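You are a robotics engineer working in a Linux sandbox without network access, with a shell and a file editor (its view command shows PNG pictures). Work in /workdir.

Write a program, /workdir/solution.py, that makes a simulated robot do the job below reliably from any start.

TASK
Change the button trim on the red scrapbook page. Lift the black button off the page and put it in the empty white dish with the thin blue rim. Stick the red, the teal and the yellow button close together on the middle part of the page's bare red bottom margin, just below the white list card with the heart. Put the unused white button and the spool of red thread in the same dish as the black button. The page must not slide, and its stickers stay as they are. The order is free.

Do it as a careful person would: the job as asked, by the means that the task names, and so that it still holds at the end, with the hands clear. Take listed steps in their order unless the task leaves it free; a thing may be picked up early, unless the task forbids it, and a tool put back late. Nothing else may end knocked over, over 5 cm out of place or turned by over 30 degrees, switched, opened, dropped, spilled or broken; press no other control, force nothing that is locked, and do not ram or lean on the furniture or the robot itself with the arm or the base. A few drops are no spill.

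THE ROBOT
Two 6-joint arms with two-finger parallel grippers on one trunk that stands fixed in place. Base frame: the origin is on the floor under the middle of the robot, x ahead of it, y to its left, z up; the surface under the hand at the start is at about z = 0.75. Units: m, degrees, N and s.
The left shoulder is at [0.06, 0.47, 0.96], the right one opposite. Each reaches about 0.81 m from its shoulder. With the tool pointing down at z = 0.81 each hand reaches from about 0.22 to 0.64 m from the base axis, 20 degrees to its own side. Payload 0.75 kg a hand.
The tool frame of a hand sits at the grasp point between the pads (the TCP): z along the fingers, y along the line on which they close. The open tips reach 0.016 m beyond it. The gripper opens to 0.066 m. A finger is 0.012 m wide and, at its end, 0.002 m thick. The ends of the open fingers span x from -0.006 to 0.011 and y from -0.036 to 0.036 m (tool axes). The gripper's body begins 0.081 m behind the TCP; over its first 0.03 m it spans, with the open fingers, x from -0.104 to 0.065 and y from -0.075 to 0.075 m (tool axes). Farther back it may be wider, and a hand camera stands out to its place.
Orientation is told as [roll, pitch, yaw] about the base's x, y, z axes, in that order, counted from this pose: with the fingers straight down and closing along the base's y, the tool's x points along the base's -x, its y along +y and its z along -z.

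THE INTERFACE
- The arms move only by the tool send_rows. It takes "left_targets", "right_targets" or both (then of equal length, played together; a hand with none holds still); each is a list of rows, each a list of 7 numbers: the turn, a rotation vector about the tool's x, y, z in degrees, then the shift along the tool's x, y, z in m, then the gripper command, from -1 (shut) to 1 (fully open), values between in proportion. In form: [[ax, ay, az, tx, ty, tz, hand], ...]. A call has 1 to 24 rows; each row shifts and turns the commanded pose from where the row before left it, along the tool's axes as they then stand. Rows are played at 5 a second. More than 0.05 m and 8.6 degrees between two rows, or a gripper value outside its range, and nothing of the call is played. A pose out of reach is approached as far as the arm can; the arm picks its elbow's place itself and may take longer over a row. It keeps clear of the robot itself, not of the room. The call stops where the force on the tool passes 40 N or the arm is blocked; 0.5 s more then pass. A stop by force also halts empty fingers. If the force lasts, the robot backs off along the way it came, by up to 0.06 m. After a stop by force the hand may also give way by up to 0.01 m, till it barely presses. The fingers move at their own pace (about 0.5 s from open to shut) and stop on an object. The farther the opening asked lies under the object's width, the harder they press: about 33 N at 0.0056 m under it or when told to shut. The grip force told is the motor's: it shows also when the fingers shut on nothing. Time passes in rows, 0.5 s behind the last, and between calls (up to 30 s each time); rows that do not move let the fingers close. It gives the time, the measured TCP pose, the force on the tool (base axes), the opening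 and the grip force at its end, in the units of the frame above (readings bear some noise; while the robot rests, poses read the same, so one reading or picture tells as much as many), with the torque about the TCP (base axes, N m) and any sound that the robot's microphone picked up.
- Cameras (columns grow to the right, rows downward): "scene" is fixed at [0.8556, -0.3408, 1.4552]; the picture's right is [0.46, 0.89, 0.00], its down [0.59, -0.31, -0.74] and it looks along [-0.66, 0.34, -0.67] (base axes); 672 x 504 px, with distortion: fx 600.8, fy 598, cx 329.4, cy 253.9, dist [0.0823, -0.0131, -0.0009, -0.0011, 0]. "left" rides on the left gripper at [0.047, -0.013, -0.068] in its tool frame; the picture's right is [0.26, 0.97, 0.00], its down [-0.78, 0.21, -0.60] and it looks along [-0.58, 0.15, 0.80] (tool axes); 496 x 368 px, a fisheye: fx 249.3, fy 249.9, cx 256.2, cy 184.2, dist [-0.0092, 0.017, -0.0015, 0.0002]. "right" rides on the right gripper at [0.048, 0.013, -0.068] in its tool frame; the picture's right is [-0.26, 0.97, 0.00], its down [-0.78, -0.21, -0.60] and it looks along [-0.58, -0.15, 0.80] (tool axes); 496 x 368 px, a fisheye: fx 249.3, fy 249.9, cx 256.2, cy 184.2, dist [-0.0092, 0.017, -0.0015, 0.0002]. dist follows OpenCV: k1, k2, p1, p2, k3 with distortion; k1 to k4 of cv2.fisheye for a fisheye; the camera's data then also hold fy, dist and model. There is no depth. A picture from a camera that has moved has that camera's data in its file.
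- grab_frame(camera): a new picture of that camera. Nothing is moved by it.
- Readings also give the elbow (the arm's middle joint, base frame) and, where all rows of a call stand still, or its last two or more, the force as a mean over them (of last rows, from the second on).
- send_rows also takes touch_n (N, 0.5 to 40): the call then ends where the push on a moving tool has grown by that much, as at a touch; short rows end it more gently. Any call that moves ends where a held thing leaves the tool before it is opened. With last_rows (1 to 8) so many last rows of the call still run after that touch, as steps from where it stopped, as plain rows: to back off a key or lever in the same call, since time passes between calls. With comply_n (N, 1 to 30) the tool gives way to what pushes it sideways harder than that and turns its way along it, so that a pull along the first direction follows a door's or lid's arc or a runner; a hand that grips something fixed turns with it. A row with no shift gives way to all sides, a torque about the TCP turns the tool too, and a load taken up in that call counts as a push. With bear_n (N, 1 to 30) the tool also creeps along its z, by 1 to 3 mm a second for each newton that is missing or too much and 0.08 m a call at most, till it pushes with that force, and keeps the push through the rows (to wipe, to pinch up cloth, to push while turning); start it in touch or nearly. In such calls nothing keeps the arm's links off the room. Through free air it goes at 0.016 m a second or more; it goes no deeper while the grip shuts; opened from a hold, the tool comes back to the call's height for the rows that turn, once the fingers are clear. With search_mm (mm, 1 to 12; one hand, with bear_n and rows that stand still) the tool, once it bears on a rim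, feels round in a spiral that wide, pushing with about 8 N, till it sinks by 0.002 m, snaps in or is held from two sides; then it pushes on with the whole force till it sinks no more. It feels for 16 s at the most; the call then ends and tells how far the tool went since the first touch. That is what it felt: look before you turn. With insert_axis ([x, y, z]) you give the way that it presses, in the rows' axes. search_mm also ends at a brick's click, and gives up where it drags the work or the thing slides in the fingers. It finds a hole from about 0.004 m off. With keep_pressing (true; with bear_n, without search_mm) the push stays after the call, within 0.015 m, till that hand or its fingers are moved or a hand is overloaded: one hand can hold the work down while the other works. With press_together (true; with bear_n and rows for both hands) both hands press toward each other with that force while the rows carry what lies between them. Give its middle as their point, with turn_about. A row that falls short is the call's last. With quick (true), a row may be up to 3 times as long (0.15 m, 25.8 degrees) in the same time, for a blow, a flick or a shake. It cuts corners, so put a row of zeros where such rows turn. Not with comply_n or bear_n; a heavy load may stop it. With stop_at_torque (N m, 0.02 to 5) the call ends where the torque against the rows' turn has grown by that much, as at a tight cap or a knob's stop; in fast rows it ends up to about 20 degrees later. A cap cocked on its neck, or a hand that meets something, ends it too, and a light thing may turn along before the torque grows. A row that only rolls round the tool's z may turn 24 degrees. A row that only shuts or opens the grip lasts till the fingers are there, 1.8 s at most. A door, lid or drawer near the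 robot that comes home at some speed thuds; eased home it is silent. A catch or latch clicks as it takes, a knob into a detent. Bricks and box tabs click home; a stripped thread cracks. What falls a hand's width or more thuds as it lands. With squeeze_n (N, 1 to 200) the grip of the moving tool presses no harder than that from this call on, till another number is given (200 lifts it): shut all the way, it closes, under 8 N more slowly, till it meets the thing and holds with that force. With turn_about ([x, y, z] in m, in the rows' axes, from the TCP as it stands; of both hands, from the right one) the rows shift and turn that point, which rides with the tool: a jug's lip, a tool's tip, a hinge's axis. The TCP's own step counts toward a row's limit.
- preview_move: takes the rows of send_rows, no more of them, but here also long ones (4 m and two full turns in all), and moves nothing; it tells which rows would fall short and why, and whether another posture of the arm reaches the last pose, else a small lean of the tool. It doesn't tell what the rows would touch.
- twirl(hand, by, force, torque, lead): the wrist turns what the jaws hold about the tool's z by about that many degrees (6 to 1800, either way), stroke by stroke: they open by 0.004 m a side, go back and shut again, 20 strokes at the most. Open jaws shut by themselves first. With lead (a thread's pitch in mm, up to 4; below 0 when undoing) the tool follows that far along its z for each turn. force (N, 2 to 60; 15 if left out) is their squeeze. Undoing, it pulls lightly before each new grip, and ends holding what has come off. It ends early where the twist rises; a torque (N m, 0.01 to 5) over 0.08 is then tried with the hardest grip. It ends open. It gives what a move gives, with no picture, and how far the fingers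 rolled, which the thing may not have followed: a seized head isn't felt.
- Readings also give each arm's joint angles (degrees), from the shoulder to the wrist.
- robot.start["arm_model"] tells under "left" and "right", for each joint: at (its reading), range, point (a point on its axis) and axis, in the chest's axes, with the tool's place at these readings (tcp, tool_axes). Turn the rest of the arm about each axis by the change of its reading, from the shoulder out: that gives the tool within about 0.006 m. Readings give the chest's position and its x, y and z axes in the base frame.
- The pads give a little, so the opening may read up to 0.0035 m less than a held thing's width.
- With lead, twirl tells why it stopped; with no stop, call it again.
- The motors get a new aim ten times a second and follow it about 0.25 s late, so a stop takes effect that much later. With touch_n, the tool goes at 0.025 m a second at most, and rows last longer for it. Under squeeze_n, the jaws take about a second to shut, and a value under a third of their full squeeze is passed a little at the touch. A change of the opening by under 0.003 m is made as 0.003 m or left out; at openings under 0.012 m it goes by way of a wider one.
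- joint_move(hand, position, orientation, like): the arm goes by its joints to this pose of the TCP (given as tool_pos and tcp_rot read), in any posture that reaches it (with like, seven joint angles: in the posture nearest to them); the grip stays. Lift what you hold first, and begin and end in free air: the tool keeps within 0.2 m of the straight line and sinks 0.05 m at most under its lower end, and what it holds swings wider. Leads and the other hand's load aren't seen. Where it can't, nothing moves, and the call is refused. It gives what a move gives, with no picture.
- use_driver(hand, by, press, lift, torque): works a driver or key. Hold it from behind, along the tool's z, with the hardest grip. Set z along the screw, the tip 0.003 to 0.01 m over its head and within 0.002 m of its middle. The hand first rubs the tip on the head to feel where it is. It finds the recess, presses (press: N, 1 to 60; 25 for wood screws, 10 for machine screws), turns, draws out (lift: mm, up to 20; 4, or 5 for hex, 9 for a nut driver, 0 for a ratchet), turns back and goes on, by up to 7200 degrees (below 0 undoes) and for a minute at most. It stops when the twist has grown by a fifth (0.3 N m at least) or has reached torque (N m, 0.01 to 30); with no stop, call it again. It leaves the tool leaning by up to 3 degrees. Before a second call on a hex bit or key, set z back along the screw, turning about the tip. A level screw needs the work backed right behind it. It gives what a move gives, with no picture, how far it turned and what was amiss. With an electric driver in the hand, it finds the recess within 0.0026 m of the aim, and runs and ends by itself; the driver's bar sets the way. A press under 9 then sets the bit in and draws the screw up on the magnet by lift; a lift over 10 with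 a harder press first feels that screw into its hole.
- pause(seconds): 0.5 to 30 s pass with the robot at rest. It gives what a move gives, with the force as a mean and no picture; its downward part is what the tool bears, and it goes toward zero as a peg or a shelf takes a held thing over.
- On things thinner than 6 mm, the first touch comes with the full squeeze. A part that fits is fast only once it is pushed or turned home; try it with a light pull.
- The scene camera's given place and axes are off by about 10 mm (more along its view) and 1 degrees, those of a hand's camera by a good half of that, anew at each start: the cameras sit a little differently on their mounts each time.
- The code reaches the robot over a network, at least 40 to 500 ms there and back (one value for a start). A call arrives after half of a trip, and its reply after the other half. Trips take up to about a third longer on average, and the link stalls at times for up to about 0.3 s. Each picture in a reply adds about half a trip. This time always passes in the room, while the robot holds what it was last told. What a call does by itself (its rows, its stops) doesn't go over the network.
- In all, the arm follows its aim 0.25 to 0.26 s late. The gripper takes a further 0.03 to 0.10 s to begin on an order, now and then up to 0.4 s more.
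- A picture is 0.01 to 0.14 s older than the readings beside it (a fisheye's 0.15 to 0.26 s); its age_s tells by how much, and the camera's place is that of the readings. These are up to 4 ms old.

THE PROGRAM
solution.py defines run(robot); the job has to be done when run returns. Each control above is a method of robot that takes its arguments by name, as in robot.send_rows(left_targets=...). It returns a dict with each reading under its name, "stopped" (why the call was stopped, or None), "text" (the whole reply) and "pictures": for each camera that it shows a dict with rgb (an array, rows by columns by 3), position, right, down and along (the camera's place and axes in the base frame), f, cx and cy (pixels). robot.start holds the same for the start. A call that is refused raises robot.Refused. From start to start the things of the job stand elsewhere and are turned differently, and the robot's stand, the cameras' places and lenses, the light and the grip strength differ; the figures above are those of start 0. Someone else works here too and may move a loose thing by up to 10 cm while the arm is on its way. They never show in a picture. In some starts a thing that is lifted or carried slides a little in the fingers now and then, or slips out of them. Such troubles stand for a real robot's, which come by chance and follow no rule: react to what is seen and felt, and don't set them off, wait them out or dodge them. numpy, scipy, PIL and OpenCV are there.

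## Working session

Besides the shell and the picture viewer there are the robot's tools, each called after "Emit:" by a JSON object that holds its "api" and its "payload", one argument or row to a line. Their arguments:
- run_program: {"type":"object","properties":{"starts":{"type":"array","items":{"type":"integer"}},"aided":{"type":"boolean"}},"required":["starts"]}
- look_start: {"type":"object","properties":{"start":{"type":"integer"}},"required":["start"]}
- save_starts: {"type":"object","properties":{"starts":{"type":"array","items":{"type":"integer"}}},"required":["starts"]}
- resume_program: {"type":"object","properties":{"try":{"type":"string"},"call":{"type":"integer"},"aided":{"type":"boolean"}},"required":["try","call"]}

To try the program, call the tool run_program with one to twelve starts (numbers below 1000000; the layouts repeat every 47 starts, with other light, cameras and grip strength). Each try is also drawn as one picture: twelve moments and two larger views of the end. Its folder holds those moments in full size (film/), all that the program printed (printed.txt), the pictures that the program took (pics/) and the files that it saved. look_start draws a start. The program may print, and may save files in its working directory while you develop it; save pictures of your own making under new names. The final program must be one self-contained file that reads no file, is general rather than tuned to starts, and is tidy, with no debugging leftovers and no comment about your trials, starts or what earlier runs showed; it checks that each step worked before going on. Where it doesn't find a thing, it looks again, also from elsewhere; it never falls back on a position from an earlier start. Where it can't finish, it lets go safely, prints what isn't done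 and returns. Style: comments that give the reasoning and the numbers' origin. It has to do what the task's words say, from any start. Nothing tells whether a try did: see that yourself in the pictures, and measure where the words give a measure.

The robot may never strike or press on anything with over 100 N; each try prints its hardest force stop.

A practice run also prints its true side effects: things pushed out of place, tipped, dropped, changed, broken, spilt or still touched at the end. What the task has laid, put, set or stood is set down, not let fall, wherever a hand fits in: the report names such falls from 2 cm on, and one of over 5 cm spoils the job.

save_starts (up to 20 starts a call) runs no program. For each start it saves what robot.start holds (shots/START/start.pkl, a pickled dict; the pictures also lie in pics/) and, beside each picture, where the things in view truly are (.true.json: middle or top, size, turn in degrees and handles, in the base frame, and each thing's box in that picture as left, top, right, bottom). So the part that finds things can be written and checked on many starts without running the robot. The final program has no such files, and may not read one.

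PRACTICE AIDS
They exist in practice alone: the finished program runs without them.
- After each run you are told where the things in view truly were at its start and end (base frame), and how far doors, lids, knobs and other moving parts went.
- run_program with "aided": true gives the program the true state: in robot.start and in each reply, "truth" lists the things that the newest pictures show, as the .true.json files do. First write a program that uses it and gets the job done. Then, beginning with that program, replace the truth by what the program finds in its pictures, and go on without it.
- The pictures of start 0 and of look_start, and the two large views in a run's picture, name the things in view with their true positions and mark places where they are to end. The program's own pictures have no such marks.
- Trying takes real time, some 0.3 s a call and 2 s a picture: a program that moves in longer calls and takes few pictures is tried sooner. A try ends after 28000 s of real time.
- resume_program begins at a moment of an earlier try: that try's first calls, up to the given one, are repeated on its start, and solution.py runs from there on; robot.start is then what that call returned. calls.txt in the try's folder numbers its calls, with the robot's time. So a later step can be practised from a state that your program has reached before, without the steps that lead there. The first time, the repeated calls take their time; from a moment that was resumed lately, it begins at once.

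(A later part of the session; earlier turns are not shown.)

```bash
cd /workdir; mkdir -p dev; cat > dev/mont.py <<'E'
import sys,cv2,numpy as np
def mont(ims,cols,scale=1):
    h=max(i.shape[0] for i in ims);w=max(i.shape[1] for i in ims)
    rows=(len(ims)+cols-1)//cols
    o=np.zeros((rows*h,cols*w,3),np.uint8)
    for k,i in enumerate(ims):
        o[k//cols*h:k//cols*h+i.shape[0],k%cols*w:k%cols*w+i.shape[1]]=i
    if scale!=1:o=cv2.resize(o,None,fx=scale,fy=scale,interpolation=cv2.INTER_AREA if scale<1 else cv2.INTER_CUBIC)
    return o
if __name__=='__main__':
    out,cols,scale=sys.argv[1],int(sys.argv[2]),float(sys.argv[3])
    ims=[]
    for f in sys.argv[4:]:
        i=cv2.imread(f); cv2.putText(i,f[-34:],(3,12),0,0.4,(0,255,0),1); ims.append(i)
    cv2.imwrite(out,mont(ims,cols,scale))
E
python3 dev/mont.py dev/a.png 3 1 shots/{0,1,2,3,4,5,6,7,8}/pics/000_scene.png
python3 dev/mont.py dev/b.png 3 1 shots/{9,10,11,12,13,14,15,16,17}/pics/000_scene.png
python3 - <<'E'
import json,pickle,numpy as np
for s in range(30):
    T={}
    for c in ['scene','left','right']:
        for t in json.load(open(f'shots/{s}/pics/000_{c}.true.json'))['things']:
            T[(t['name'],tuple(t.get('centre',t.get('top'))))]=t
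    d=pickle.load(open(f'shots/{s}/start.pkl','rb'))
    print(s,d['pictures']['scene']['position'],d['left_tool_pos'],d['right_tool_pos'],d['arm_model']['left']['point'][0],d['chest position'])
    for (n,c),t in T.items():
        if 'size' in t: print('    ',n,c,t['size'],t['yaw'])
E
```

```text
0 [ 0.8556 -0.3408  1.4552] [0.3164, 0.1594, 1.055] [0.2683, -0.1103, 1.0709] [0.06, 0.47, -0.0481] [-0.0001, -0.0001, 0.9599]
     self-adhesive button (0.571, 0.025, 0.754) [0.023, 0.023, 0.005] -70.0
     bead dish (0.249, -0.06, 0.762) [0.11, 0.11, 0.024] 92.0
     self-adhesive button (0.227, 0.207, 0.753) [0.025, 0.025, 0.006] -95.0
     page bottom margin (0.518, 0.004, 0.75) [0.11, 0.044] -95.0
     self-adhesive button (0.415, 0.185, 0.753) [0.023, 0.023, 0.006] 90.0
     self-adhesive button (0.361, -0.026, 0.753) [0.028, 0.028, 0.006] -58.0
     self-adhesive button (0.349, -0.204, 0.753) [0.03, 0.03, 0.006] -113.0
     thread spool (0.342, -0.28, 0.771) [0.028, 0.028, 0.043] 44.0
1 [ 0.7242 -0.4107  1.4104] [0.3238, 0.1432, 1.0605] [0.2653, -0.1169, 1.0757] [0.06, 0.47, -0.048] [-0.0, 0.0001, 0.9601]
     self-adhesive button (0.571, 0.075, 0.754) [0.023, 0.023, 0.005] -70.0
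     bead dish (0.291, 0.061, 0.762) [0.11, 0.11, 0.024] -79.0
     self-adhesive button (0.368, 0.252, 0.753) [0.025, 0.025, 0.006] 24.0
     page bottom margin (0.518, 0.055, 0.75) [0.11, 0.044] -95.0
     self-adhesive button (0.384, 0.152, 0.753) [0.023, 0.023, 0.006] 163.0
     self-adhesive button (0.389, 0.013, 0.753) [0.028, 0.028, 0.006] 47.0
     self-adhesive button (0.389, -0.234, 0.753) [0.03, 0.03, 0.006] -109.0
     thread spool (0.328, -0.124, 0.771) [0.028, 0.028, 0.043] -131.0
     heart sticker (0.603, 0.05, 0.752) [0.027, 0.025, 0.0] -90.0
2 [0.7    0.5404 1.4354] [0.3914, 0.2964, 1.0417] [0.3472, -0.0687, 1.0289] [0.06, 0.47, -0.0481] [-0.0001, -0.0001, 0.96]
     self-adhesive button (0.621, 0.175, 0.754) [0.023, 0.023, 0.005] -70.0
     bead dish (0.423, 0.154, 0.762) [0.11, 0.11, 0.024] 128.0
     self-adhesive button (0.303, 0.302, 0.753) [0.025, 0.025, 0.006] -128.0
     page bottom margin (0.568, 0.155, 0.75) [0.11, 0.044] -95.0
     self-adhesive button (0.42, 0.271, 0.753) [0.023, 0.023, 0.006] 102.0
     self-adhesive button (0.434, -0.049, 0.753) [0.028, 0.028, 0.006] 140.0
     self-adhesive button (0.411, -0.181, 0.753) [0.03, 0.03, 0.006] -29.0
     thread spool (0.342, -0.065, 0.771) [0.028, 0.028, 0.043] 34.0
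     white tape roll (0.594, 0.518, 0.757) [0.107, 0.107, 0.009] -90.0
     heart sticker (0.653, 0.15, 0.752) [0.027, 0.025, 0.0] -90.0
3 [ 0.9635 -0.0703  1.4056] [0.3769, 0.1814, 1.01] [0.3422, -0.0907, 1.0162] [0.06, 0.47, -0.048] [-0.0002, 0.0001, 0.9601]
     self-adhesive button (0.621, 0.075, 0.754) [0.023, 0.023, 0.005] -70.0
     bead dish (0.378, 0.162, 0.762) [0.11, 0.11, 0.024] -70.0
     self-adhesive button (0.266, 0.163, 0.753) [0.025, 0.025, 0.006] 87.0
     page bottom margin (0.568, 0.054, 0.75) [0.11, 0.044] -95.0
     self-adhesive button (0.478, 0.27, 0.753) [0.023, 0.023, 0.006] -72.0
     self-adhesive button (0.429, 0.041, 0.753) [0.028, 0.028, 0.006] 171.0
     self-adhesive button (0.402, -0.162, 0.753) [0.03, 0.03, 0.006] -72.0
     thread spool (0.321, -0.178, 0.771) [0.028, 0.028, 0.043] -132.0
4 [0.819  0.2067 1.5012] [0.2744, 0.0941, 1.0745] [0.3192, -0.154, 1.0668] [0.06, 0.47, -0.048] [0.0001, 0.0001, 0.9599]
     self-adhesive button (0.571, 0.025, 0.754) [0.023, 0.023, 0.005] -70.0
     bead dish (0.335, -0.002, 0.762) [0.11, 0.11, 0.024] 27.0
     self-adhesive button (0.318, 0.192, 0.753) [0.025, 0.025, 0.006] 101.0
     page bottom margin (0.518, 0.004, 0.75) [0.11, 0.044] -95.0
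     self-adhesive button (0.43, 0.202, 0.753) [0.023, 0.023, 0.006] 39.0
     self-adhesive button (0.41, -0.113, 0.753) [0.028, 0.028, 0.006] -58.0
     self-adhesive button (0.401, -0.22, 0.753) [0.03, 0.03, 0.006] 113.0
     thread spool (0.344, -0.284, 0.771) [0.028, 0.028, 0.043] -115.0
     ticket booth sticker (0.633, -0.131, 0.756) [0.055, 0.04, 0.002] -90.0
5 [ 0.8227 -0.3786  1.4294] [0.3743, 0.2387, 1.0292] [0.3373, -0.1081, 1.0124] [0.06, 0.47, -0.048] [-0.0001, -0.0001, 0.9601]
     self-adhesive button (0.671, 0.125, 0.754) [0.023, 0.023, 0.005] -70.0
     bead dish (0.339, 0.046, 0.762) [0.11, 0.11, 0.024] -159.0
     self-adhesive button (0.316, 0.16, 0.753) [0.025, 0.025, 0.006] -19.0
     page bottom margin (0.618, 0.104, 0.75) [0.11, 0.044] -95.0
     self-adhesive button (0.462, 0.212, 0.753) [0.023, 0.023, 0.006] -137.0
     self-adhesive button (0.519, -0.038, 0.753) [0.028, 0.028, 0.006] 81.0
     self-adhesive button (0.452, -0.149, 0.753) [0.03, 0.03, 0.006] -144.0
     thread spool (0.351, -0.097, 0.771) [0.028, 0.028, 0.043] -151.0
6 [0.7727 0.4383 1.4889] [0.3614, 0.2113, 1.0308] [0.3433, -0.0865, 1.0364] [0.06, 0.47, -0.048] [-0.0001, -0.0, 0.9601]
     self-adhesive button (0.571, 0.125, 0.754) [0.023, 0.023, 0.005] -70.0
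     bead dish (0.306, 0.003, 0.762) [0.11, 0.11, 0.024] 93.0
     self-adhesive button (0.348, 0.351, 0.753) [0.025, 0.025, 0.006] 151.0
     page bottom margin (0.518, 0.104, 0.75) [0.11, 0.044] -95.0
     self-adhesive button (0.373, 0.269, 0.753) [0.023, 0.023, 0.006] -77.0
     self-adhesive button (0.425, 0.092, 0.753) [0.028, 0.028, 0.006] -5.0
     self-adhesive button (0.412, -0.08, 0.753) [0.03, 0.03, 0.006] 70.0
     thread spool (0.408, -0.168, 0.771) [0.028, 0.028, 0.043] 30.0
     heart sticker (0.603, 0.1, 0.752) [0.027, 0.025, 0.0] -90.0
     ticket booth sticker (0.633, -0.031, 0.756) [0.055, 0.04, 0.002] -90.0
     brown tape roll (0.637, 0.336, 0.753) [0.085, 0.084, 0.006] -90.0
7 [ 0.8024 -0.2951  1.5476] [0.3855, 0.1626, 0.96] [0.3832, -0.167, 0.9837] [0.06, 0.47, -0.048] [-0.0, 0.0001, 0.9599]
     self-adhesive button (0.571, 0.025, 0.754) [0.023, 0.023, 0.005] -70.0
     bead dish (0.262, -0.016, 0.762) [0.11, 0.11, 0.024] -36.0
     self-adhesive button (0.275, 0.16, 0.753) [0.025, 0.025, 0.006] -20.0
     page bottom margin (0.518, 0.005, 0.75) [0.11, 0.044] -95.0
     self-adhesive button (0.409, 0.097, 0.753) [0.023, 0.023, 0.006] -86.0
     self-adhesive button (0.409, -0.115, 0.753) [0.028, 0.028, 0.006] 60.0
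     self-adhesive button (0.367, -0.329, 0.753) [0.03, 0.03, 0.006] 90.0
     thread spool (0.291, -0.236, 0.771) [0.028, 0.028, 0.043] 5.0
8 [ 0.8781 -0.3742  1.325 ] [0.3776, 0.2429, 1.0096] [0.3407, -0.0972, 1.0206] [0.06, 0.47, -0.0481] [-0.0, 0.0001, 0.96]
     self-adhesive button (0.571, 0.125, 0.754) [0.023, 0.023, 0.005] -70.0
     bead dish (0.312, 0.081, 0.762) [0.11, 0.11, 0.024] 4.0
     self-adhesive button (0.223, 0.31, 0.753) [0.025, 0.025, 0.006] -81.0
     page bottom margin (0.518, 0.104, 0.75) [0.11, 0.044] -95.0
     self-adhesive button (0.286, 0.253, 0.753) [0.023, 0.023, 0.006] -9.0
     self-adhesive button (0.43, -0.142, 0.753) [0.028, 0.028, 0.006] 58.0
     self-adhesive button (0.381, -0.233, 0.753) [0.03, 0.03, 0.006] 88.0
     thread spool (0.298, -0.144, 0.771) [0.028, 0.028, 0.043] -63.0
9 [ 0.8348 -0.2117  1.4573] [0.4616, 0.3715, 0.9875] [0.2834, -0.0636, 1.0648] [0.06, 0.47, -0.048] [-0.0, -0.0, 0.9601]
     self-adhesive button (0.571, 0.125, 0.754) [0.023, 0.023, 0.005] -70.0
     bead dish (0.287, 0.122, 0.762) [0.11, 0.11, 0.024] 94.0
     self-adhesive button (0.309, 0.236, 0.753) [0.025, 0.025, 0.006] -10.0
     page bottom margin (0.518, 0.105, 0.75) [0.11, 0.044] -95.0
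     self-adhesive button (0.357, 0.318, 0.753) [0.023, 0.023, 0.006] -23.0
     self-adhesive button (0.391, -0.15, 0.753) [0.028, 0.028, 0.006] 11.0
     self-adhesive button (0.398, -0.234, 0.753) [0.03, 0.03, 0.006] 77.0
     thread spool (0.258, -0.006, 0.771) [0.028, 0.028, 0.043] -72.0
     white tape roll (0.544, 0.468, 0.757) [0.107, 0.107, 0.009] -90.0
10 [-0.0937  0.4191  1.594 ] [0.4238, 0.3486, 0.9953] [0.3457, -0.0763, 1.0051] [0.06, 0.47, -0.048] [0.0001, 0.0001, 0.9599]
     self-adhesive button (0.571, 0.125, 0.754) [0.023, 0.023, 0.005] -70.0
     bead dish (0.358, 0.075, 0.762) [0.11, 0.11, 0.024] 141.0
     self-adhesive button (0.227, 0.264, 0.753) [0.025, 0.025, 0.006] -51.0
     page bottom margin (0.518, 0.104, 0.75) [0.11, 0.044] -95.0
     self-adhesive button (0.328, 0.262, 0.753) [0.023, 0.023, 0.006] -145.0
     self-adhesive button (0.425, -0.034, 0.753) [0.028, 0.028, 0.006] 174.0
     self-adhesive button (0.361, -0.139, 0.753) [0.03, 0.03, 0.006] 70.0
     thread spool (0.223, -0.092, 0.771) [0.028, 0.028, 0.043] -64.0
     white tape roll (0.545, 0.468, 0.757) [0.107, 0.107, 0.009] -90.0
11 [-0.1396  0.398   1.4559] [0.3921, 0.226, 1.0078] [0.3314, -0.1237, 0.987] [0.06, 0.47, -0.0481] [0.0001, 0.0001, 0.9601]
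     self-adhesive button (0.521, 0.075, 0.754) [0.023, 0.023, 0.005] -70.0
     bead dish (0.241, 0.037, 0.762) [0.11, 0.11, 0.024] -171.0
     self-adhesive button (0.277, 0.155, 0.753) [0.025, 0.025, 0.006] 78.0
     page bottom margin (0.468, 0.054, 0.75) [0.11, 0.044] -95.0
     self-adhesive button (0.333, 0.255, 0.753) [0.023, 0.023, 0.006] 94.0
     self-adhesive button (0.36, -0.047, 0.753) [0.028, 0.028, 0.006] -69.0
     self-adhesive button (0.373, -0.125, 0.753) [0.03, 0.03, 0.006] 91.0
     thread spool (0.318, -0.183, 0.771) [0.028, 0.028, 0.043] 149.0
     brown tape roll (0.587, 0.286, 0.753) [0.085, 0.084, 0.006] -90.0
     white tape roll (0.495, 0.418, 0.757) [0.107, 0.107, 0.009] -90.0
12 [0.6295 0.3215 1.5456] [0.3266, 0.1365, 1.0016] [0.3169, -0.1582, 1.0623] [0.06, 0.47, -0.0481] [-0.0001, 0.0, 0.96]
     self-adhesive button (0.571, 0.025, 0.754) [0.023, 0.023, 0.005] -70.0
     bead dish (0.335, 0.103, 0.762) [0.11, 0.11, 0.024] -157.0
     self-adhesive button (0.222, 0.147, 0.753) [0.025, 0.025, 0.006] -46.0
     page bottom margin (0.518, 0.004, 0.75) [0.11, 0.044] -95.0
     self-adhesive button (0.407, 0.211, 0.753) [0.023, 0.023, 0.006] -14.0
     self-adhesive button (0.394, -0.174, 0.753) [0.028, 0.028, 0.006] 67.0
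     self-adhesive button (0.324, -0.244, 0.753) [0.03, 0.03, 0.006] 33.0
     thread spool (0.368, -0.112, 0.771) [0.028, 0.028, 0.043] -138.0
     heart sticker (0.603, 0.0, 0.752) [0.027, 0.025, 0.0] -90.0
     white tape roll (0.545, 0.368, 0.757) [0.107, 0.107, 0.009] -90.0
     brown tape roll (0.637, 0.236, 0.753) [0.085, 0.084, 0.006] -90.0
13 [0.8083 0.7748 1.5597] [0.3228, 0.1462, 1.0562] [0.3291, -0.1314, 1.0495] [0.06, 0.47, -0.048] [-0.0, -0.0001, 0.9601]
     self-adhesive button (0.571, 0.075, 0.754) [0.023, 0.023, 0.005] -70.0
     bead dish (0.269, 0.061, 0.762) [0.11, 0.11, 0.024] 22.0
     self-adhesive button (0.216, 0.173, 0.753) [0.025, 0.025, 0.006] 86.0
     page bottom margin (0.518, 0.054, 0.75) [0.11, 0.044] -95.0
     self-adhesive button (0.381, 0.137, 0.753) [0.023, 0.023, 0.006] 106.0
     self-adhesive button (0.394, -0.068, 0.753) [0.028, 0.028, 0.006] -149.0
     self-adhesive button (0.422, -0.192, 0.753) [0.03, 0.03, 0.006] -87.0
     thread spool (0.21, -0.134, 0.771) [0.028, 0.028, 0.043] 163.0
     ticket booth sticker (0.633, -0.081, 0.756) [0.055, 0.04, 0.002] -90.0
     heart sticker (0.603, 0.05, 0.752) [0.027, 0.025, 0.0] -90.0
     scrapbook page (0.646, 0.03, 0.752) [0.305, 0.305, 0.005] -95.0
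14 [ 0.7751 -0.0463  1.5253] [0.3582, 0.2922, 0.9888] [0.338, -0.1053, 1.0222] [0.06, 0.47, -0.0481] [-0.0001, -0.0001, 0.9601]
     self-adhesive button (0.571, 0.125, 0.754) [0.023, 0.023, 0.005] -70.0
     bead dish (0.375, 0.151, 0.762) [0.11, 0.11, 0.024] -24.0
     self-adhesive button (0.244, 0.151, 0.753) [0.025, 0.025, 0.006] 133.0
     page bottom margin (0.518, 0.104, 0.75) [0.11, 0.044] -95.0
     self-adhesive button (0.404, 0.277, 0.753) [0.023, 0.023, 0.006] 110.0
     self-adhesive button (0.361, -0.047, 0.753) [0.028, 0.028, 0.006] -5.0
     self-adhesive button (0.427, -0.207, 0.753) [0.03, 0.03, 0.006] -88.0
     thread spool (0.258, 0.014, 0.771) [0.028, 0.028, 0.043] 103.0
15 [0.8931 0.3268 1.3885] [0.263, 0.1223, 1.0804] [0.3234, -0.1448, 1.0478] [0.06, 0.47, -0.048] [0.0, 0.0, 0.9599]
     self-adhesive button (0.621, 0.075, 0.754) [0.023, 0.023, 0.005] -70.0
     bead dish (0.314, -0.033, 0.762) [0.11, 0.11, 0.024] 153.0
     self-adhesive button (0.243, 0.189, 0.753) [0.025, 0.025, 0.006] 150.0
     page bottom margin (0.568, 0.054, 0.75) [0.11, 0.044] -95.0
     self-adhesive button (0.329, 0.199, 0.753) [0.023, 0.023, 0.006] -14.0
     self-adhesive button (0.424, -0.062, 0.753) [0.028, 0.028, 0.006] -10.0
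     self-adhesive button (0.382, -0.207, 0.753) [0.03, 0.03, 0.006] -2.0
     thread spool (0.283, -0.163, 0.771) [0.028, 0.028, 0.043] 134.0
16 [0.6816 0.5274 1.4082] [0.3145, 0.1636, 1.0652] [0.3343, -0.1178, 1.0284] [0.06, 0.47, -0.048] [-0.0001, -0.0, 0.9601]
     self-adhesive button (0.571, 0.025, 0.754) [0.023, 0.023, 0.005] -70.0
     bead dish (0.344, -0.013, 0.762) [0.11, 0.11, 0.024] -17.0
     self-adhesive button (0.337, 0.233, 0.753) [0.025, 0.025, 0.006] -156.0
     page bottom margin (0.518, 0.005, 0.75) [0.11, 0.044] -95.0
     self-adhesive button (0.43, 0.161, 0.753) [0.023, 0.023, 0.006] 7.0
     self-adhesive button (0.357, -0.119, 0.753) [0.028, 0.028, 0.006] -143.0
     self-adhesive button (0.38, -0.199, 0.753) [0.03, 0.03, 0.006] 174.0
     thread spool (0.222, -0.174, 0.771) [0.028, 0.028, 0.043] 133.0
     heart sticker (0.603, 0.0, 0.752) [0.027, 0.025, 0.0] -90.0
     ticket booth sticker (0.633, -0.131, 0.756) [0.055, 0.04, 0.002] -90.0
     scrapbook page (0.646, -0.02, 0.752) [0.305, 0.305, 0.005] -95.0
17 [0.751  0.3058 1.5319] [0.323, 0.1462, 1.0404] [0.3887, -0.153, 0.9593] [0.06, 0.47, -0.048] [0.0002, 0.0, 0.9601]
     self-adhesive button (0.571, 0.025, 0.754) [0.023, 0.023, 0.005] -70.0
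     bead dish (0.293, -0.027, 0.762) [0.11, 0.11, 0.024] 34.0
     self-adhesive button (0.357, 0.196, 0.753) [0.025, 0.025, 0.006] -75.0
     page bottom margin (0.518, 0.005, 0.75) [0.11, 0.044] -95.0
     self-adhesive button (0.427, 0.223, 0.753) [0.023, 0.023, 0.006] 143.0
     self-adhesive button (0.418, -0.001, 0.753) [0.028, 0.028, 0.006] -25.0
     self-adhesive button (0.407, -0.103, 0.753) [0.03, 0.03, 0.006] 176.0
     thread spool (0.223, -0.168, 0.771) [0.028, 0.028, 0.043] 46.0
     ticket booth sticker (0.633, -0.131, 0.756) [0.055, 0.04, 0.002] -90.0
     scrapbook page (0.646, -0.02, 0.752) [0.305, 0.305, 0.005] -95.0
     heart sticker (0.603, 0.0, 0.752) [0.027, 0.025, 0.0] -90.0
18 [0.7634 0.147  1.5203] [0.3266, 0.1374, 1.0354] [0.3843, -0.1627, 0.9834] [0.06, 0.47, -0.048] [-0.0, -0.0001, 0.9599]
     self-adhesive button (0.571, 0.075, 0.754) [0.023, 0.023, 0.005] -70.0
     bead dish (0.352, 0.033, 0.762) [0.11, 0.11, 0.024] 99.0
     self-adhesive button (0.246, 0.098, 0.753) [0.025, 0.025, 0.006] -5.0
     page bottom margin (0.518, 0.055, 0.75) [0.11, 0.044] -95.0
     self-adhesive button (0.419, 0.259, 0.753) [0.023, 0.023, 0.006] -82.0
     self-adhesive button (0.373, -0.069, 0.753) [0.028, 0.028, 0.006] 148.0
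     self-adhesive button (0.36, -0.195, 0.753) [0.03, 0.03, 0.006] 7.0
     thread spool (0.247, -0.034, 0.771) [0.028, 0.028, 0.043] 64.0
     ticket booth sticker (0.633, -0.081, 0.756) [0.055, 0.04, 0.002] -90.0
     scrapbook page (0.646, 0.03, 0.752) [0.305, 0.305, 0.005] -95.0
     heart sticker (0.603, 0.05, 0.752) [0.027, 0.025, 0.0] -90.0
19 [ 0.8584 -0.4208  1.4783] [0.2818, 0.0682, 1.0505] [0.3648, -0.2051, 1.0409] [0.06, 0.47, -0.0481] [0.0, 0.0, 0.9602]
     self-adhesive button (0.634, -0.173, 0.754) [0.023, 0.023, 0.005] -115.0
     bead dish (0.57, -0.02, 0.762) [0.11, 0.11, 0.024] 128.0
     self-adhesive button (0.433, 0.139, 0.753) [0.025, 0.025, 0.006] -32.0
     page bottom margin (0.581, -0.151, 0.75) [0.11, 0.044] -140.0
     self-adhesive button (0.627, 0.063, 0.753) [0.023, 0.023, 0.006] -35.0
     self-adhesive button (0.396, -0.103, 0.753) [0.028, 0.028, 0.006] -135.0
     self-adhesive button (0.434, -0.168, 0.753) [0.03, 0.03, 0.006] 47.0
     thread spool (0.274, -0.017, 0.771) [0.028, 0.028, 0.043] -98.0
     ticket booth sticker (0.567, -0.328, 0.756) [0.055, 0.04, 0.002] -135.0
     scrapbook page (0.655, -0.259, 0.752) [0.305, 0.305, 0.005] -140.0
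     heart sticker (0.638, -0.214, 0.752) [0.027, 0.025, 0.0] -135.0
20 [-0.1908  0.5497  1.4469] [0.4521, 0.3884, 1.0447] [0.3521, -0.0343, 0.993] [0.06, 0.47, -0.0481] [-0.0, 0.0001, 0.9602]
     self-adhesive button (0.571, 0.125, 0.754) [0.023, 0.023, 0.005] -70.0
     bead dish (0.309, 0.084, 0.762) [0.11, 0.11, 0.024] -36.0
     self-adhesive button (0.314, 0.274, 0.753) [0.025, 0.025, 0.006] 34.0
     page bottom margin (0.518, 0.104, 0.75) [0.11, 0.044] -95.0
     self-adhesive button (0.357, 0.199, 0.753) [0.023, 0.023, 0.006] 178.0
     self-adhesive button (0.426, 0.058, 0.753) [0.028, 0.028, 0.006] -5.0
     self-adhesive button (0.335, -0.085, 0.753) [0.03, 0.03, 0.006] 165.0
     thread spool (0.25, -0.034, 0.771) [0.028, 0.028, 0.043] 12.0
     white tape roll (0.545, 0.468, 0.757) [0.107, 0.107, 0.009] -90.0
21 [ 0.7927 -0.3481  1.3915] [0.3478, 0.2329, 0.9844] [0.2776, -0.0854, 1.0658] [0.06, 0.47, -0.048] [-0.0001, -0.0002, 0.96]
     self-adhesive button (0.571, 0.075, 0.754) [0.023, 0.023, 0.005] -70.0
     bead dish (0.271, 0.024, 0.762) [0.11, 0.11, 0.024] -106.0
     self-adhesive button (0.347, 0.205, 0.753) [0.025, 0.025, 0.006] -11.0
     page bottom margin (0.518, 0.055, 0.75) [0.11, 0.044] -95.0
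     self-adhesive button (0.428, 0.282, 0.753) [0.023, 0.023, 0.006] 43.0
     self-adhesive button (0.401, -0.006, 0.753) [0.028, 0.028, 0.006] -24.0
     self-adhesive button (0.381, -0.116, 0.753) [0.03, 0.03, 0.006] -175.0
     thread spool (0.408, -0.17, 0.771) [0.028, 0.028, 0.043] 56.0
22 [ 0.6685 -0.3445  1.5468] [0.3283, 0.1339, 1.0402] [0.3398, -0.0981, 1.0065] [0.06, 0.47, -0.048] [-0.0001, -0.0002, 0.96]
     self-adhesive button (0.621, 0.075, 0.754) [0.023, 0.023, 0.005] -70.0
     bead dish (0.44, 0.048, 0.762) [0.11, 0.11, 0.024] -1.0
     self-adhesive button (0.31, 0.199, 0.753) [0.025, 0.025, 0.006] -67.0
     page bottom margin (0.568, 0.054, 0.75) [0.11, 0.044] -95.0
     self-adhesive button (0.402, 0.143, 0.753) [0.023, 0.023, 0.006] -23.0
     self-adhesive button (0.382, -0.053, 0.753) [0.028, 0.028, 0.006] 29.0
     self-adhesive button (0.455, -0.189, 0.753) [0.03, 0.03, 0.006] -65.0
     thread spool (0.315, -0.127, 0.771) [0.028, 0.028, 0.043] 23.0
     ticket booth sticker (0.683, -0.081, 0.756) [0.055, 0.04, 0.002] -90.0
     heart sticker (0.653, 0.05, 0.752) [0.027, 0.025, 0.0] -90.0
     scrapbook page (0.696, 0.03, 0.752) [0.305, 0.305, 0.005] -95.0
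23 [ 0.6904 -0.3285  1.5698] [0.3386, 0.1034, 1.0216] [0.325, -0.141, 1.0613] [0.06, 0.47, -0.048] [-0.0001, 0.0001, 0.96]
     self-adhesive button (0.571, 0.025, 0.754) [0.023, 0.023, 0.005] -70.0
     bead dish (0.297, 0.004, 0.762) [0.11, 0.11, 0.024] -93.0
     self-adhesive button (0.264, 0.196, 0.753) [0.025, 0.025, 0.006] 44.0
     page bottom margin (0.518, 0.005, 0.75) [0.11, 0.044] -95.0
     self-adhesive button (0.311, 0.163, 0.753) [0.023, 0.023, 0.006] -88.0
     self-adhesive button (0.411, -0.108, 0.753) [0.028, 0.028, 0.006] -2.0
     self-adhesive button (0.365, -0.164, 0.753) [0.03, 0.03, 0.006] -66.0
     thread spool (0.279, -0.261, 0.771) [0.028, 0.028, 0.043] -93.0
     heart sticker (0.603, 0.0, 0.752) [0.027, 0.025, 0.0] -90.0
24 [ 0.3242 -0.7951  1.3472] [0.3859, 0.1605, 0.9602] [0.3241, -0.1425, 1.0222] [0.06, 0.47, -0.048] [-0.0, -0.0001, 0.9601]
     self-adhesive button (0.571, 0.025, 0.754) [0.023, 0.023, 0.005] -70.0
     bead dish (0.284, -0.011, 0.762) [0.11, 0.11, 0.024] -103.0
     self-adhesive button (0.27, 0.259, 0.753) [0.025, 0.025, 0.006] 146.0
     page bottom margin (0.518, 0.004, 0.75) [0.11, 0.044] -95.0
     self-adhesive button (0.398, 0.189, 0.753) [0.023, 0.023, 0.006] -6.0
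     self-adhesive button (0.352, -0.136, 0.753) [0.028, 0.028, 0.006] 5.0
     self-adhesive button (0.385, -0.337, 0.753) [0.03, 0.03, 0.006] 148.0
     thread spool (0.321, -0.259, 0.771) [0.028, 0.028, 0.043] -123.0
     white tape roll (0.545, 0.368, 0.757) [0.107, 0.107, 0.009] -90.0
     brown tape roll (0.637, 0.236, 0.753) [0.085, 0.084, 0.006] -90.0
25 [0.6614 0.4857 1.4397] [0.2754, 0.0913, 1.0774] [0.3662, -0.2018, 1.0356] [0.06, 0.47, -0.0481] [-0.0, 0.0, 0.9598]
     self-adhesive button (0.571, 0.025, 0.754) [0.023, 0.023, 0.005] -70.0
     bead dish (0.32, 0.035, 0.762) [0.11, 0.11, 0.024] 0.0
     self-adhesive button (0.337, 0.208, 0.753) [0.025, 0.025, 0.006] 151.0
     page bottom margin (0.518, 0.004, 0.75) [0.11, 0.044] -95.0
     self-adhesive button (0.375, 0.154, 0.753) [0.023, 0.023, 0.006] -56.0
     self-adhesive button (0.354, -0.13, 0.753) [0.028, 0.028, 0.006] 65.0
     self-adhesive button (0.352, -0.188, 0.753) [0.03, 0.03, 0.006] 71.0
     thread spool (0.285, -0.253, 0.771) [0.028, 0.028, 0.043] 163.0
     ticket booth sticker (0.633, -0.131, 0.756) [0.055, 0.04, 0.002] -90.0
     scrapbook page (0.646, -0.02, 0.752) [0.305, 0.305, 0.005] -95.0
     heart sticker (0.603, 0.0, 0.752) [0.027, 0.025, 0.0] -90.0
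26 [0.8051 0.625  1.741 ] [0.3117, 0.1691, 1.0479] [0.3336, -0.1172, 1.0098] [0.06, 0.47, -0.0481] [-0.0, -0.0001, 0.96]
     self-adhesive button (0.571, 0.025, 0.754) [0.023, 0.023, 0.005] -70.0
     bead dish (0.297, 0.03, 0.762) [0.11, 0.11, 0.024] 150.0
     self-adhesive button (0.226, 0.206, 0.753) [0.025, 0.025, 0.006] 71.0
     page bottom margin (0.518, 0.004, 0.75) [0.11, 0.044] -95.0
     self-adhesive button (0.412, 0.224, 0.753) [0.023, 0.023, 0.006] -13.0
     self-adhesive button (0.345, -0.079, 0.753) [0.028, 0.028, 0.006] -13.0
     self-adhesive button (0.403, -0.127, 0.753) [0.03, 0.03, 0.006] 56.0
     thread spool (0.265, -0.152, 0.771) [0.028, 0.028, 0.043] 24.0
     ticket booth sticker (0.633, -0.131, 0.756) [0.055, 0.04, 0.002] -90.0
     heart sticker (0.603, 0.0, 0.752) [0.027, 0.025, 0.0] -90.0
     scrapbook page (0.646, -0.02, 0.752) [0.305, 0.305, 0.005] -95.0
27 [0.9175 0.33   1.8827] [0.3456, 0.2359, 1.0728] [0.3464, -0.0753, 1.0291] [0.06, 0.47, -0.0481] [0.0, 0.0001, 0.96]
     self-adhesive button (0.571, 0.125, 0.754) [0.023, 0.023, 0.005] -70.0
     bead dish (0.283, 0.111, 0.762) [0.11, 0.11, 0.024] 148.0
     self-adhesive button (0.32, 0.251, 0.753) [0.025, 0.025, 0.006] -157.0
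     page bottom margin (0.518, 0.104, 0.75) [0.11, 0.044] -95.0
     self-adhesive button (0.385, 0.328, 0.753) [0.023, 0.023, 0.006] -36.0
     self-adhesive button (0.395, -0.031, 0.753) [0.028, 0.028, 0.006] -55.0
     self-adhesive button (0.387, -0.202, 0.753) [0.03, 0.03, 0.006] -18.0
     thread spool (0.248, -0.129, 0.771) [0.028, 0.028, 0.043] -123.0
     ticket booth sticker (0.633, -0.031, 0.756) [0.055, 0.04, 0.002] -90.0
     scrapbook page (0.646, 0.08, 0.752) [0.305, 0.305, 0.005] -95.0
28 [0.7905 0.4493 1.3378] [0.329, 0.1306, 0.995] [0.3181, -0.1558, 1.0284] [0.06, 0.47, -0.048] [-0.0001, 0.0, 0.9601]
     self-adhesive button (0.571, 0.025, 0.754) [0.023, 0.023, 0.005] -70.0
     bead dish (0.283, -0.015, 0.762) [0.11, 0.11, 0.024] 8.0
     self-adhesive button (0.292, 0.182, 0.753) [0.025, 0.025, 0.006] 110.0
     page bottom margin (0.518, 0.004, 0.75) [0.11, 0.044] -95.0
     self-adhesive button (0.422, 0.146, 0.753) [0.023, 0.023, 0.006] 86.0
     self-adhesive button (0.401, -0.116, 0.753) [0.028, 0.028, 0.006] -169.0
     self-adhesive button (0.43, -0.18, 0.753) [0.03, 0.03, 0.006] 130.0
     thread spool (0.325, -0.2, 0.771) [0.028, 0.028, 0.043] -30.0
     heart sticker (0.603, 0.0, 0.752) [0.027, 0.025, 0.0] -90.0
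29 [ 0.7814 -0.5983  1.3435] [0.3428, 0.24, 1.0446] [0.3959, -0.4693, 1.0366] [0.06, 0.47, -0.048] [-0.0, -0.0001, 0.9601]
     self-adhesive button (0.521, 0.075, 0.754) [0.023, 0.023, 0.005] -70.0
     bead dish (0.233, 0.068, 0.762) [0.11, 0.11, 0.024] 174.0
     self-adhesive button (0.266, 0.214, 0.753) [0.025, 0.025, 0.006] -48.0
     page bottom margin (0.468, 0.055, 0.75) [0.11, 0.044] -95.0
     self-adhesive button (0.344, 0.241, 0.753) [0.023, 0.023, 0.006] 86.0
     self-adhesive button (0.372, -0.084, 0.753) [0.028, 0.028, 0.006] -162.0
     self-adhesive button (0.352, -0.196, 0.753) [0.03, 0.03, 0.006] 160.0
     thread spool (0.199, -0.044, 0.771) [0.028, 0.028, 0.043] 58.0
     card strip (0.48, -0.565, 0.75) [0.045, 0.1, 0.0] -93.0
```

View /workdir/dev/a.png

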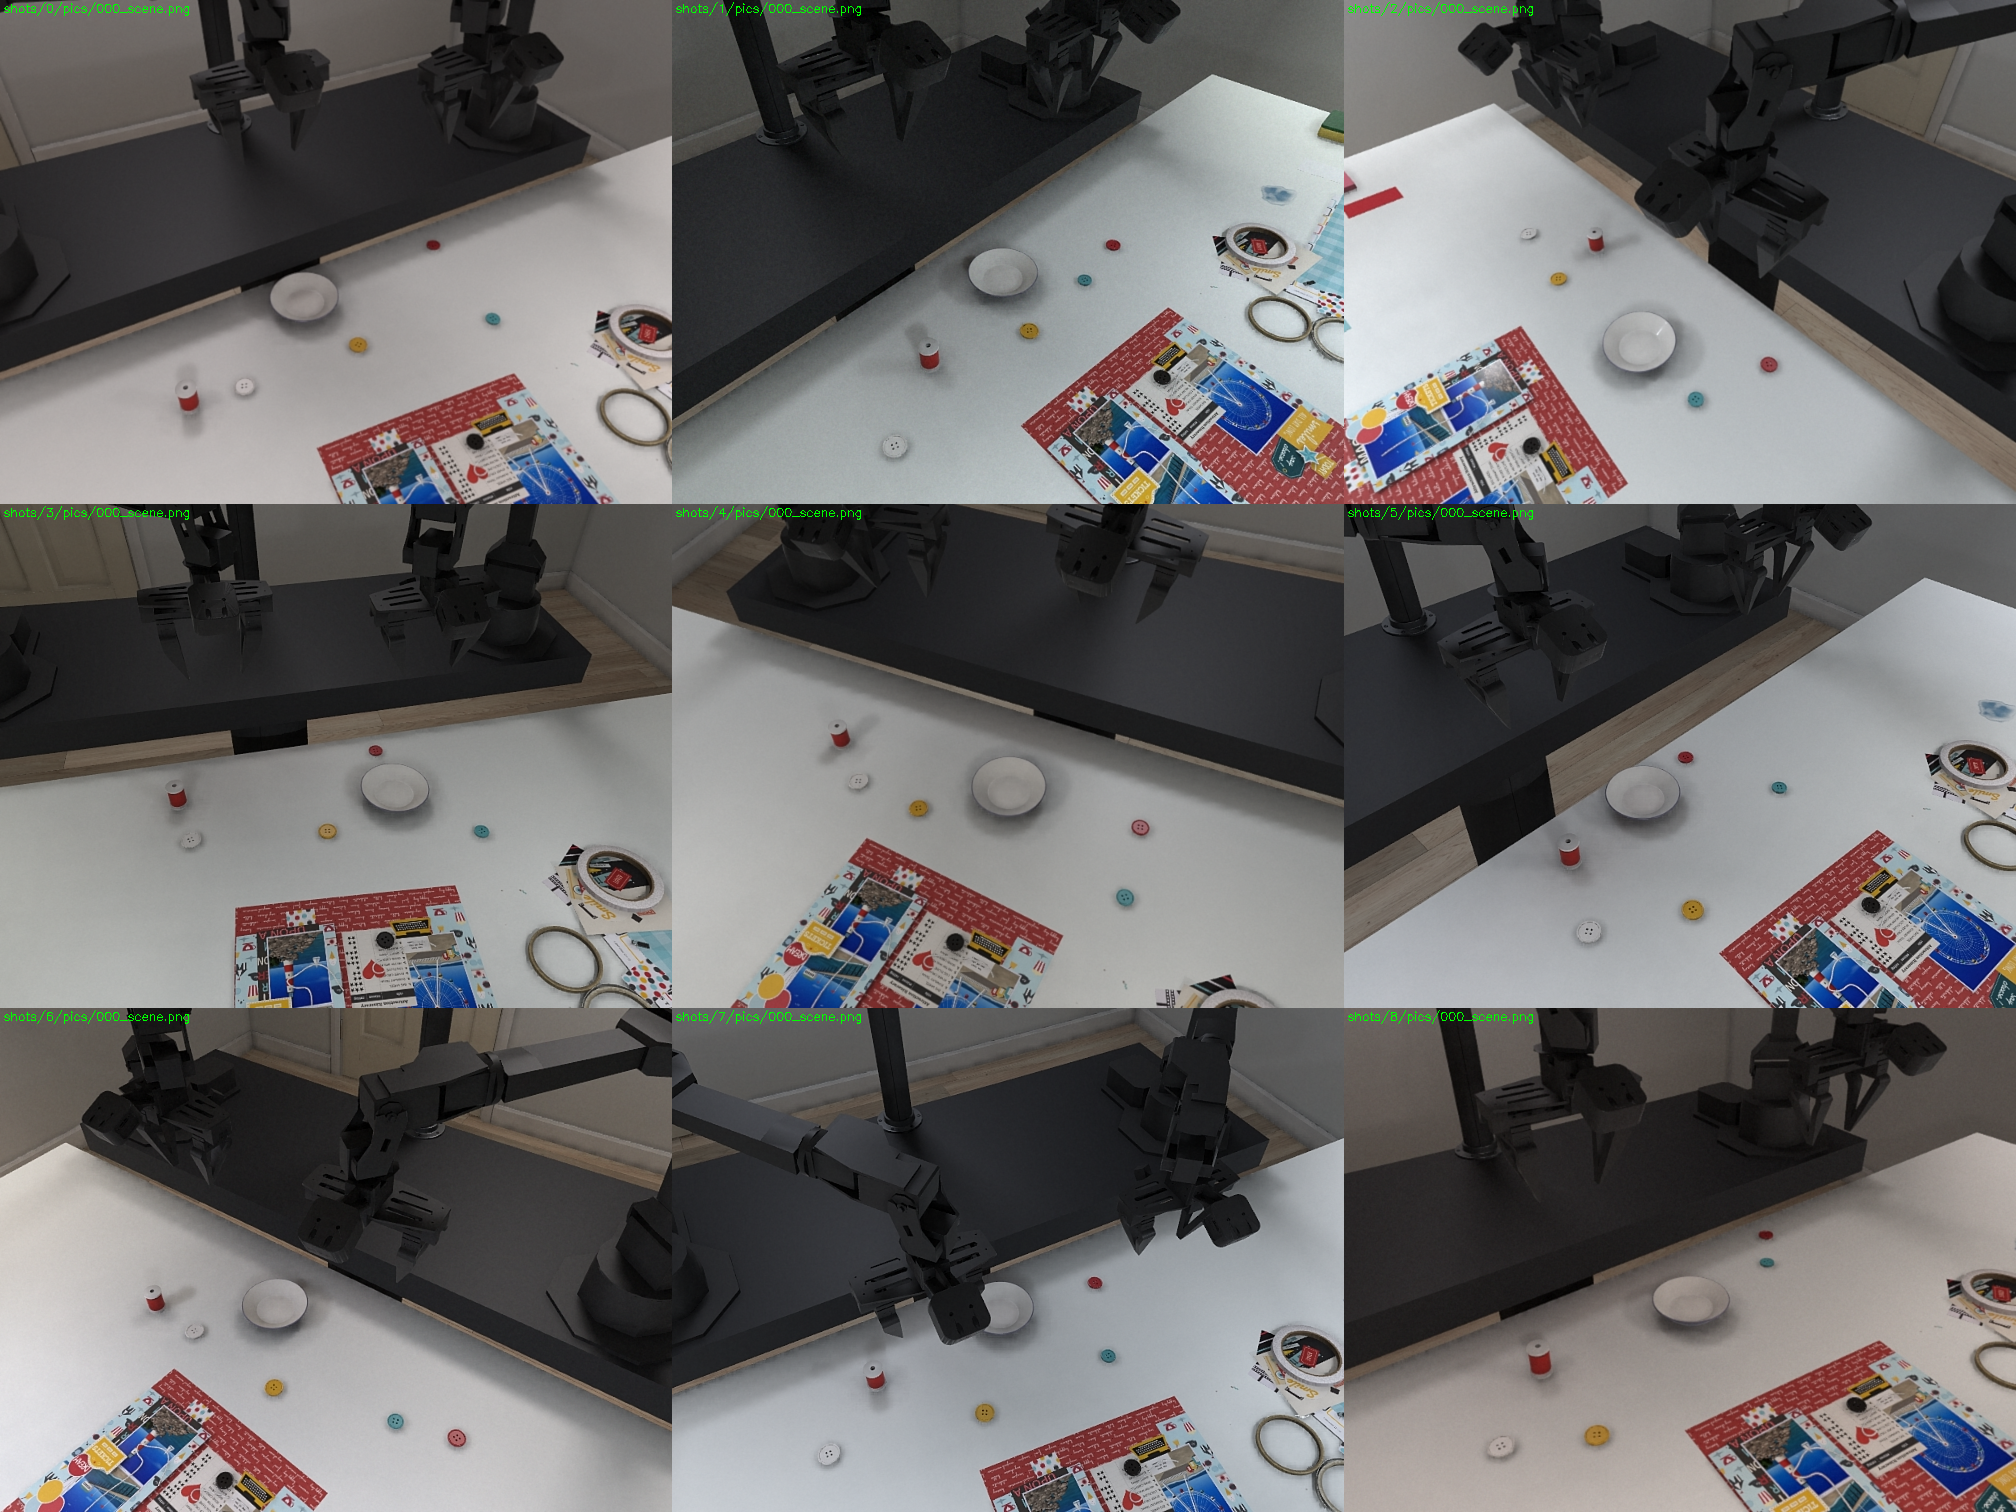

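```bash
cd /workdir; python3 dev/mont.py dev/b.png 4 0.75 shots/{10,11,13,14,17,18,19,20,24,27,28,29}/pics/000_scene.png
```

```text
(no output)
```

View /workdir/dev/b.png

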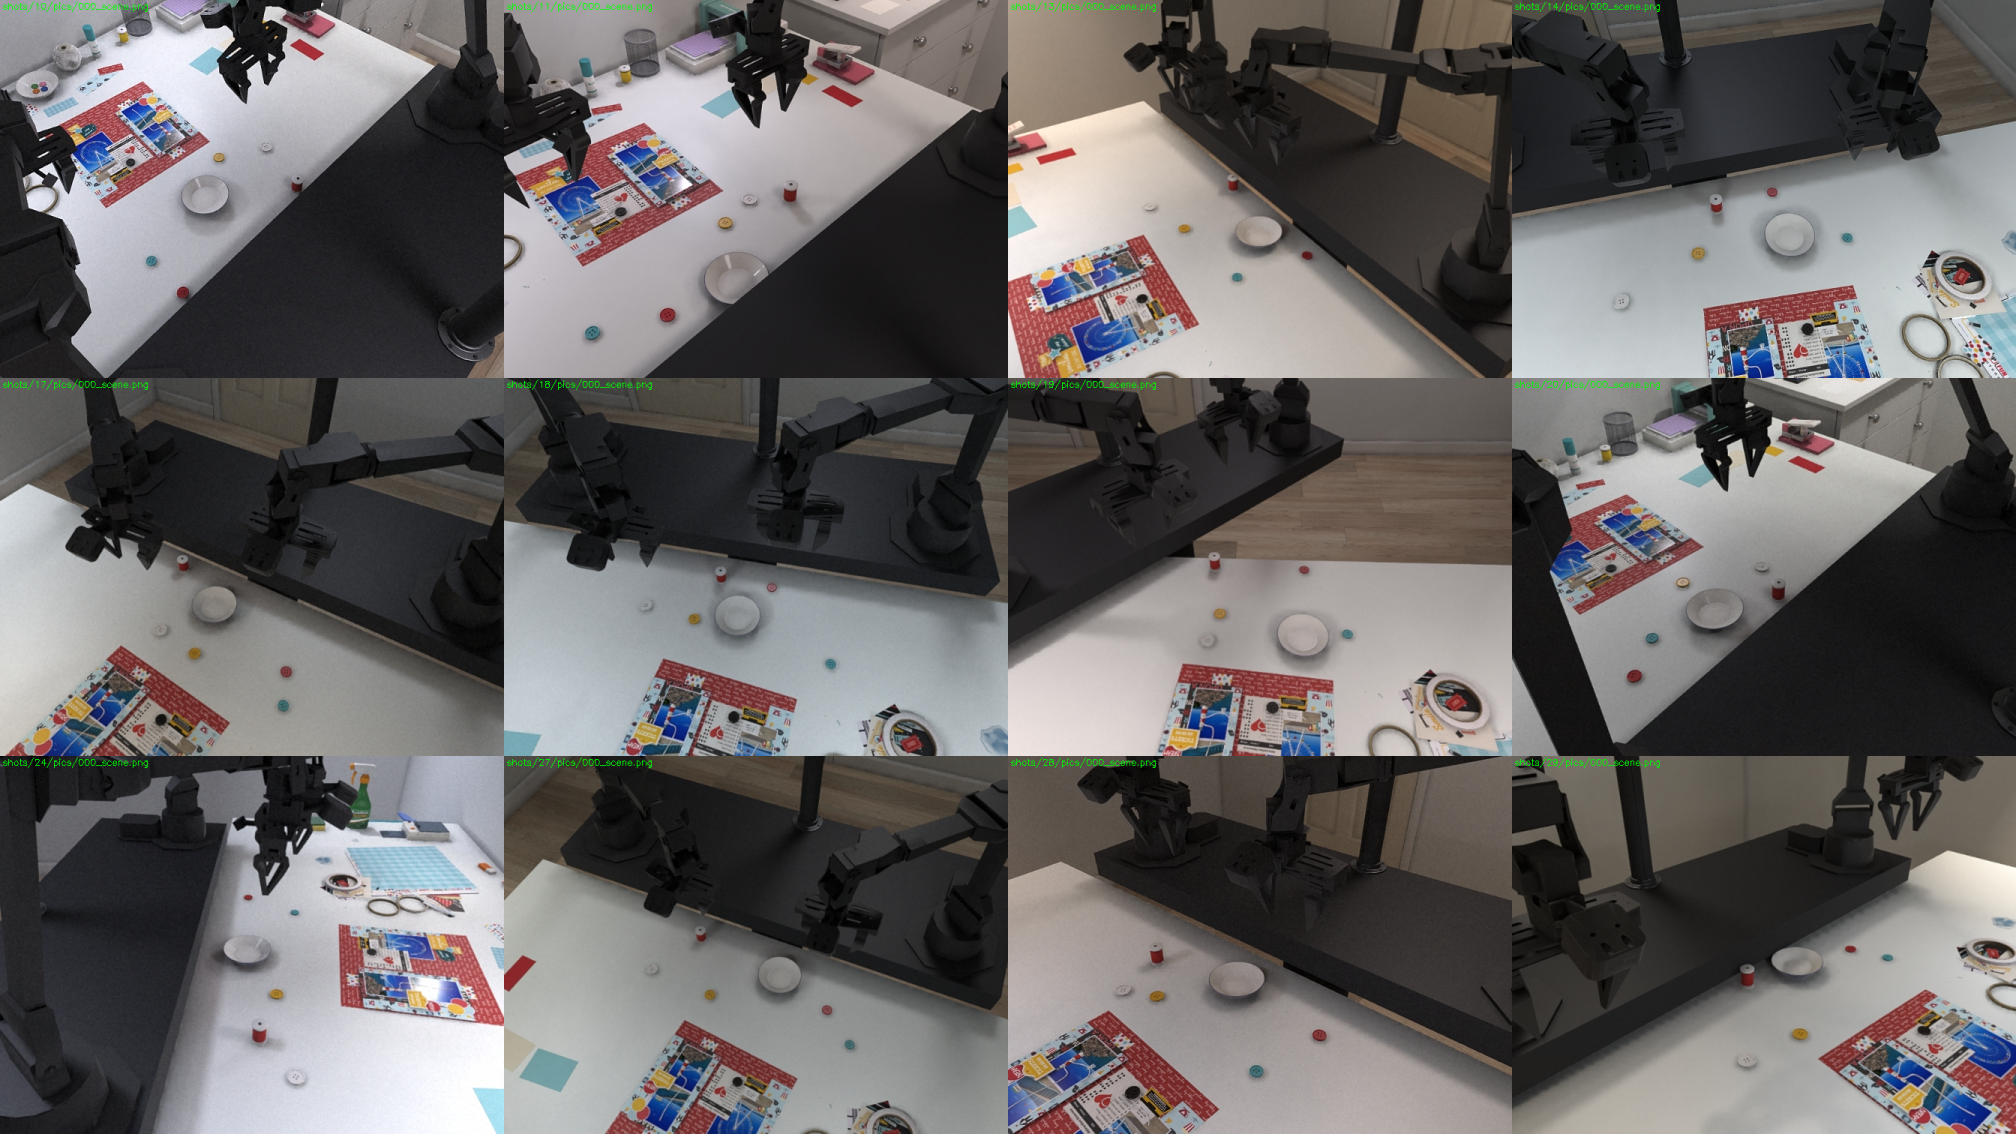

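Emit:
{"api": "look_start", "payload": {
  "start": 19
}}

```text
time: 0.0
left_tool_pos: [0.2818, 0.0682, 1.0505]
left_tcp_rot: [0.7, 0.4, 0.0]
left_ft_force: [-0.6, -0.3, 1.0]
left_moment: [0.01, 0.01, -0.01]
left_finger_gap: 0.066
left_grip_force: 0.1
left_joint angles: [61.1, 21.1, 0.0, 62.9, 0.1, 96.9, 61.0]
left_elbow: [0.1391, 0.327, 1.2189]
right_tool_pos: [0.3648, -0.2051, 1.0409]
right_tcp_rot: [-0.4, 0.5, 0.3]
right_ft_force: [-0.4, 0.1, 0.6]
right_moment: [0.02, 0.05, 0.05]
right_finger_gap: 0.066
right_grip_force: 0.0
right_joint angles: [41.0, 9.1, 0.0, 82.1, 0.1, 89.5, 40.7]
right_elbow: [0.1403, -0.4, 1.2468]
chest position: [0.0, 0.0, 0.9602]
chest axes: [[1.0, 0.0002, 0.0], [-0.0002, 1.0, 0.0], [0.0, 0.0, 1.0]]
pictures: runs/003_start19/pics/000_scene.png, runs/003_start19/pics/000_right.png, runs/003_start19/pics/000_left.png
```

View /workdir/runs/003_start19/pics/000_scene.png

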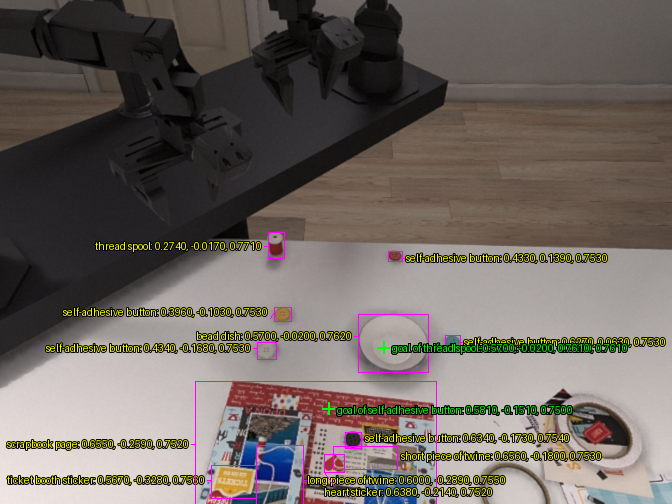

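```bash
cd /workdir; python3 dev/mont.py dev/b.png 4 1 shots/{0,1,2,7,19,29}/pics/000_{left,right}.png
```

```text
(no output)
```

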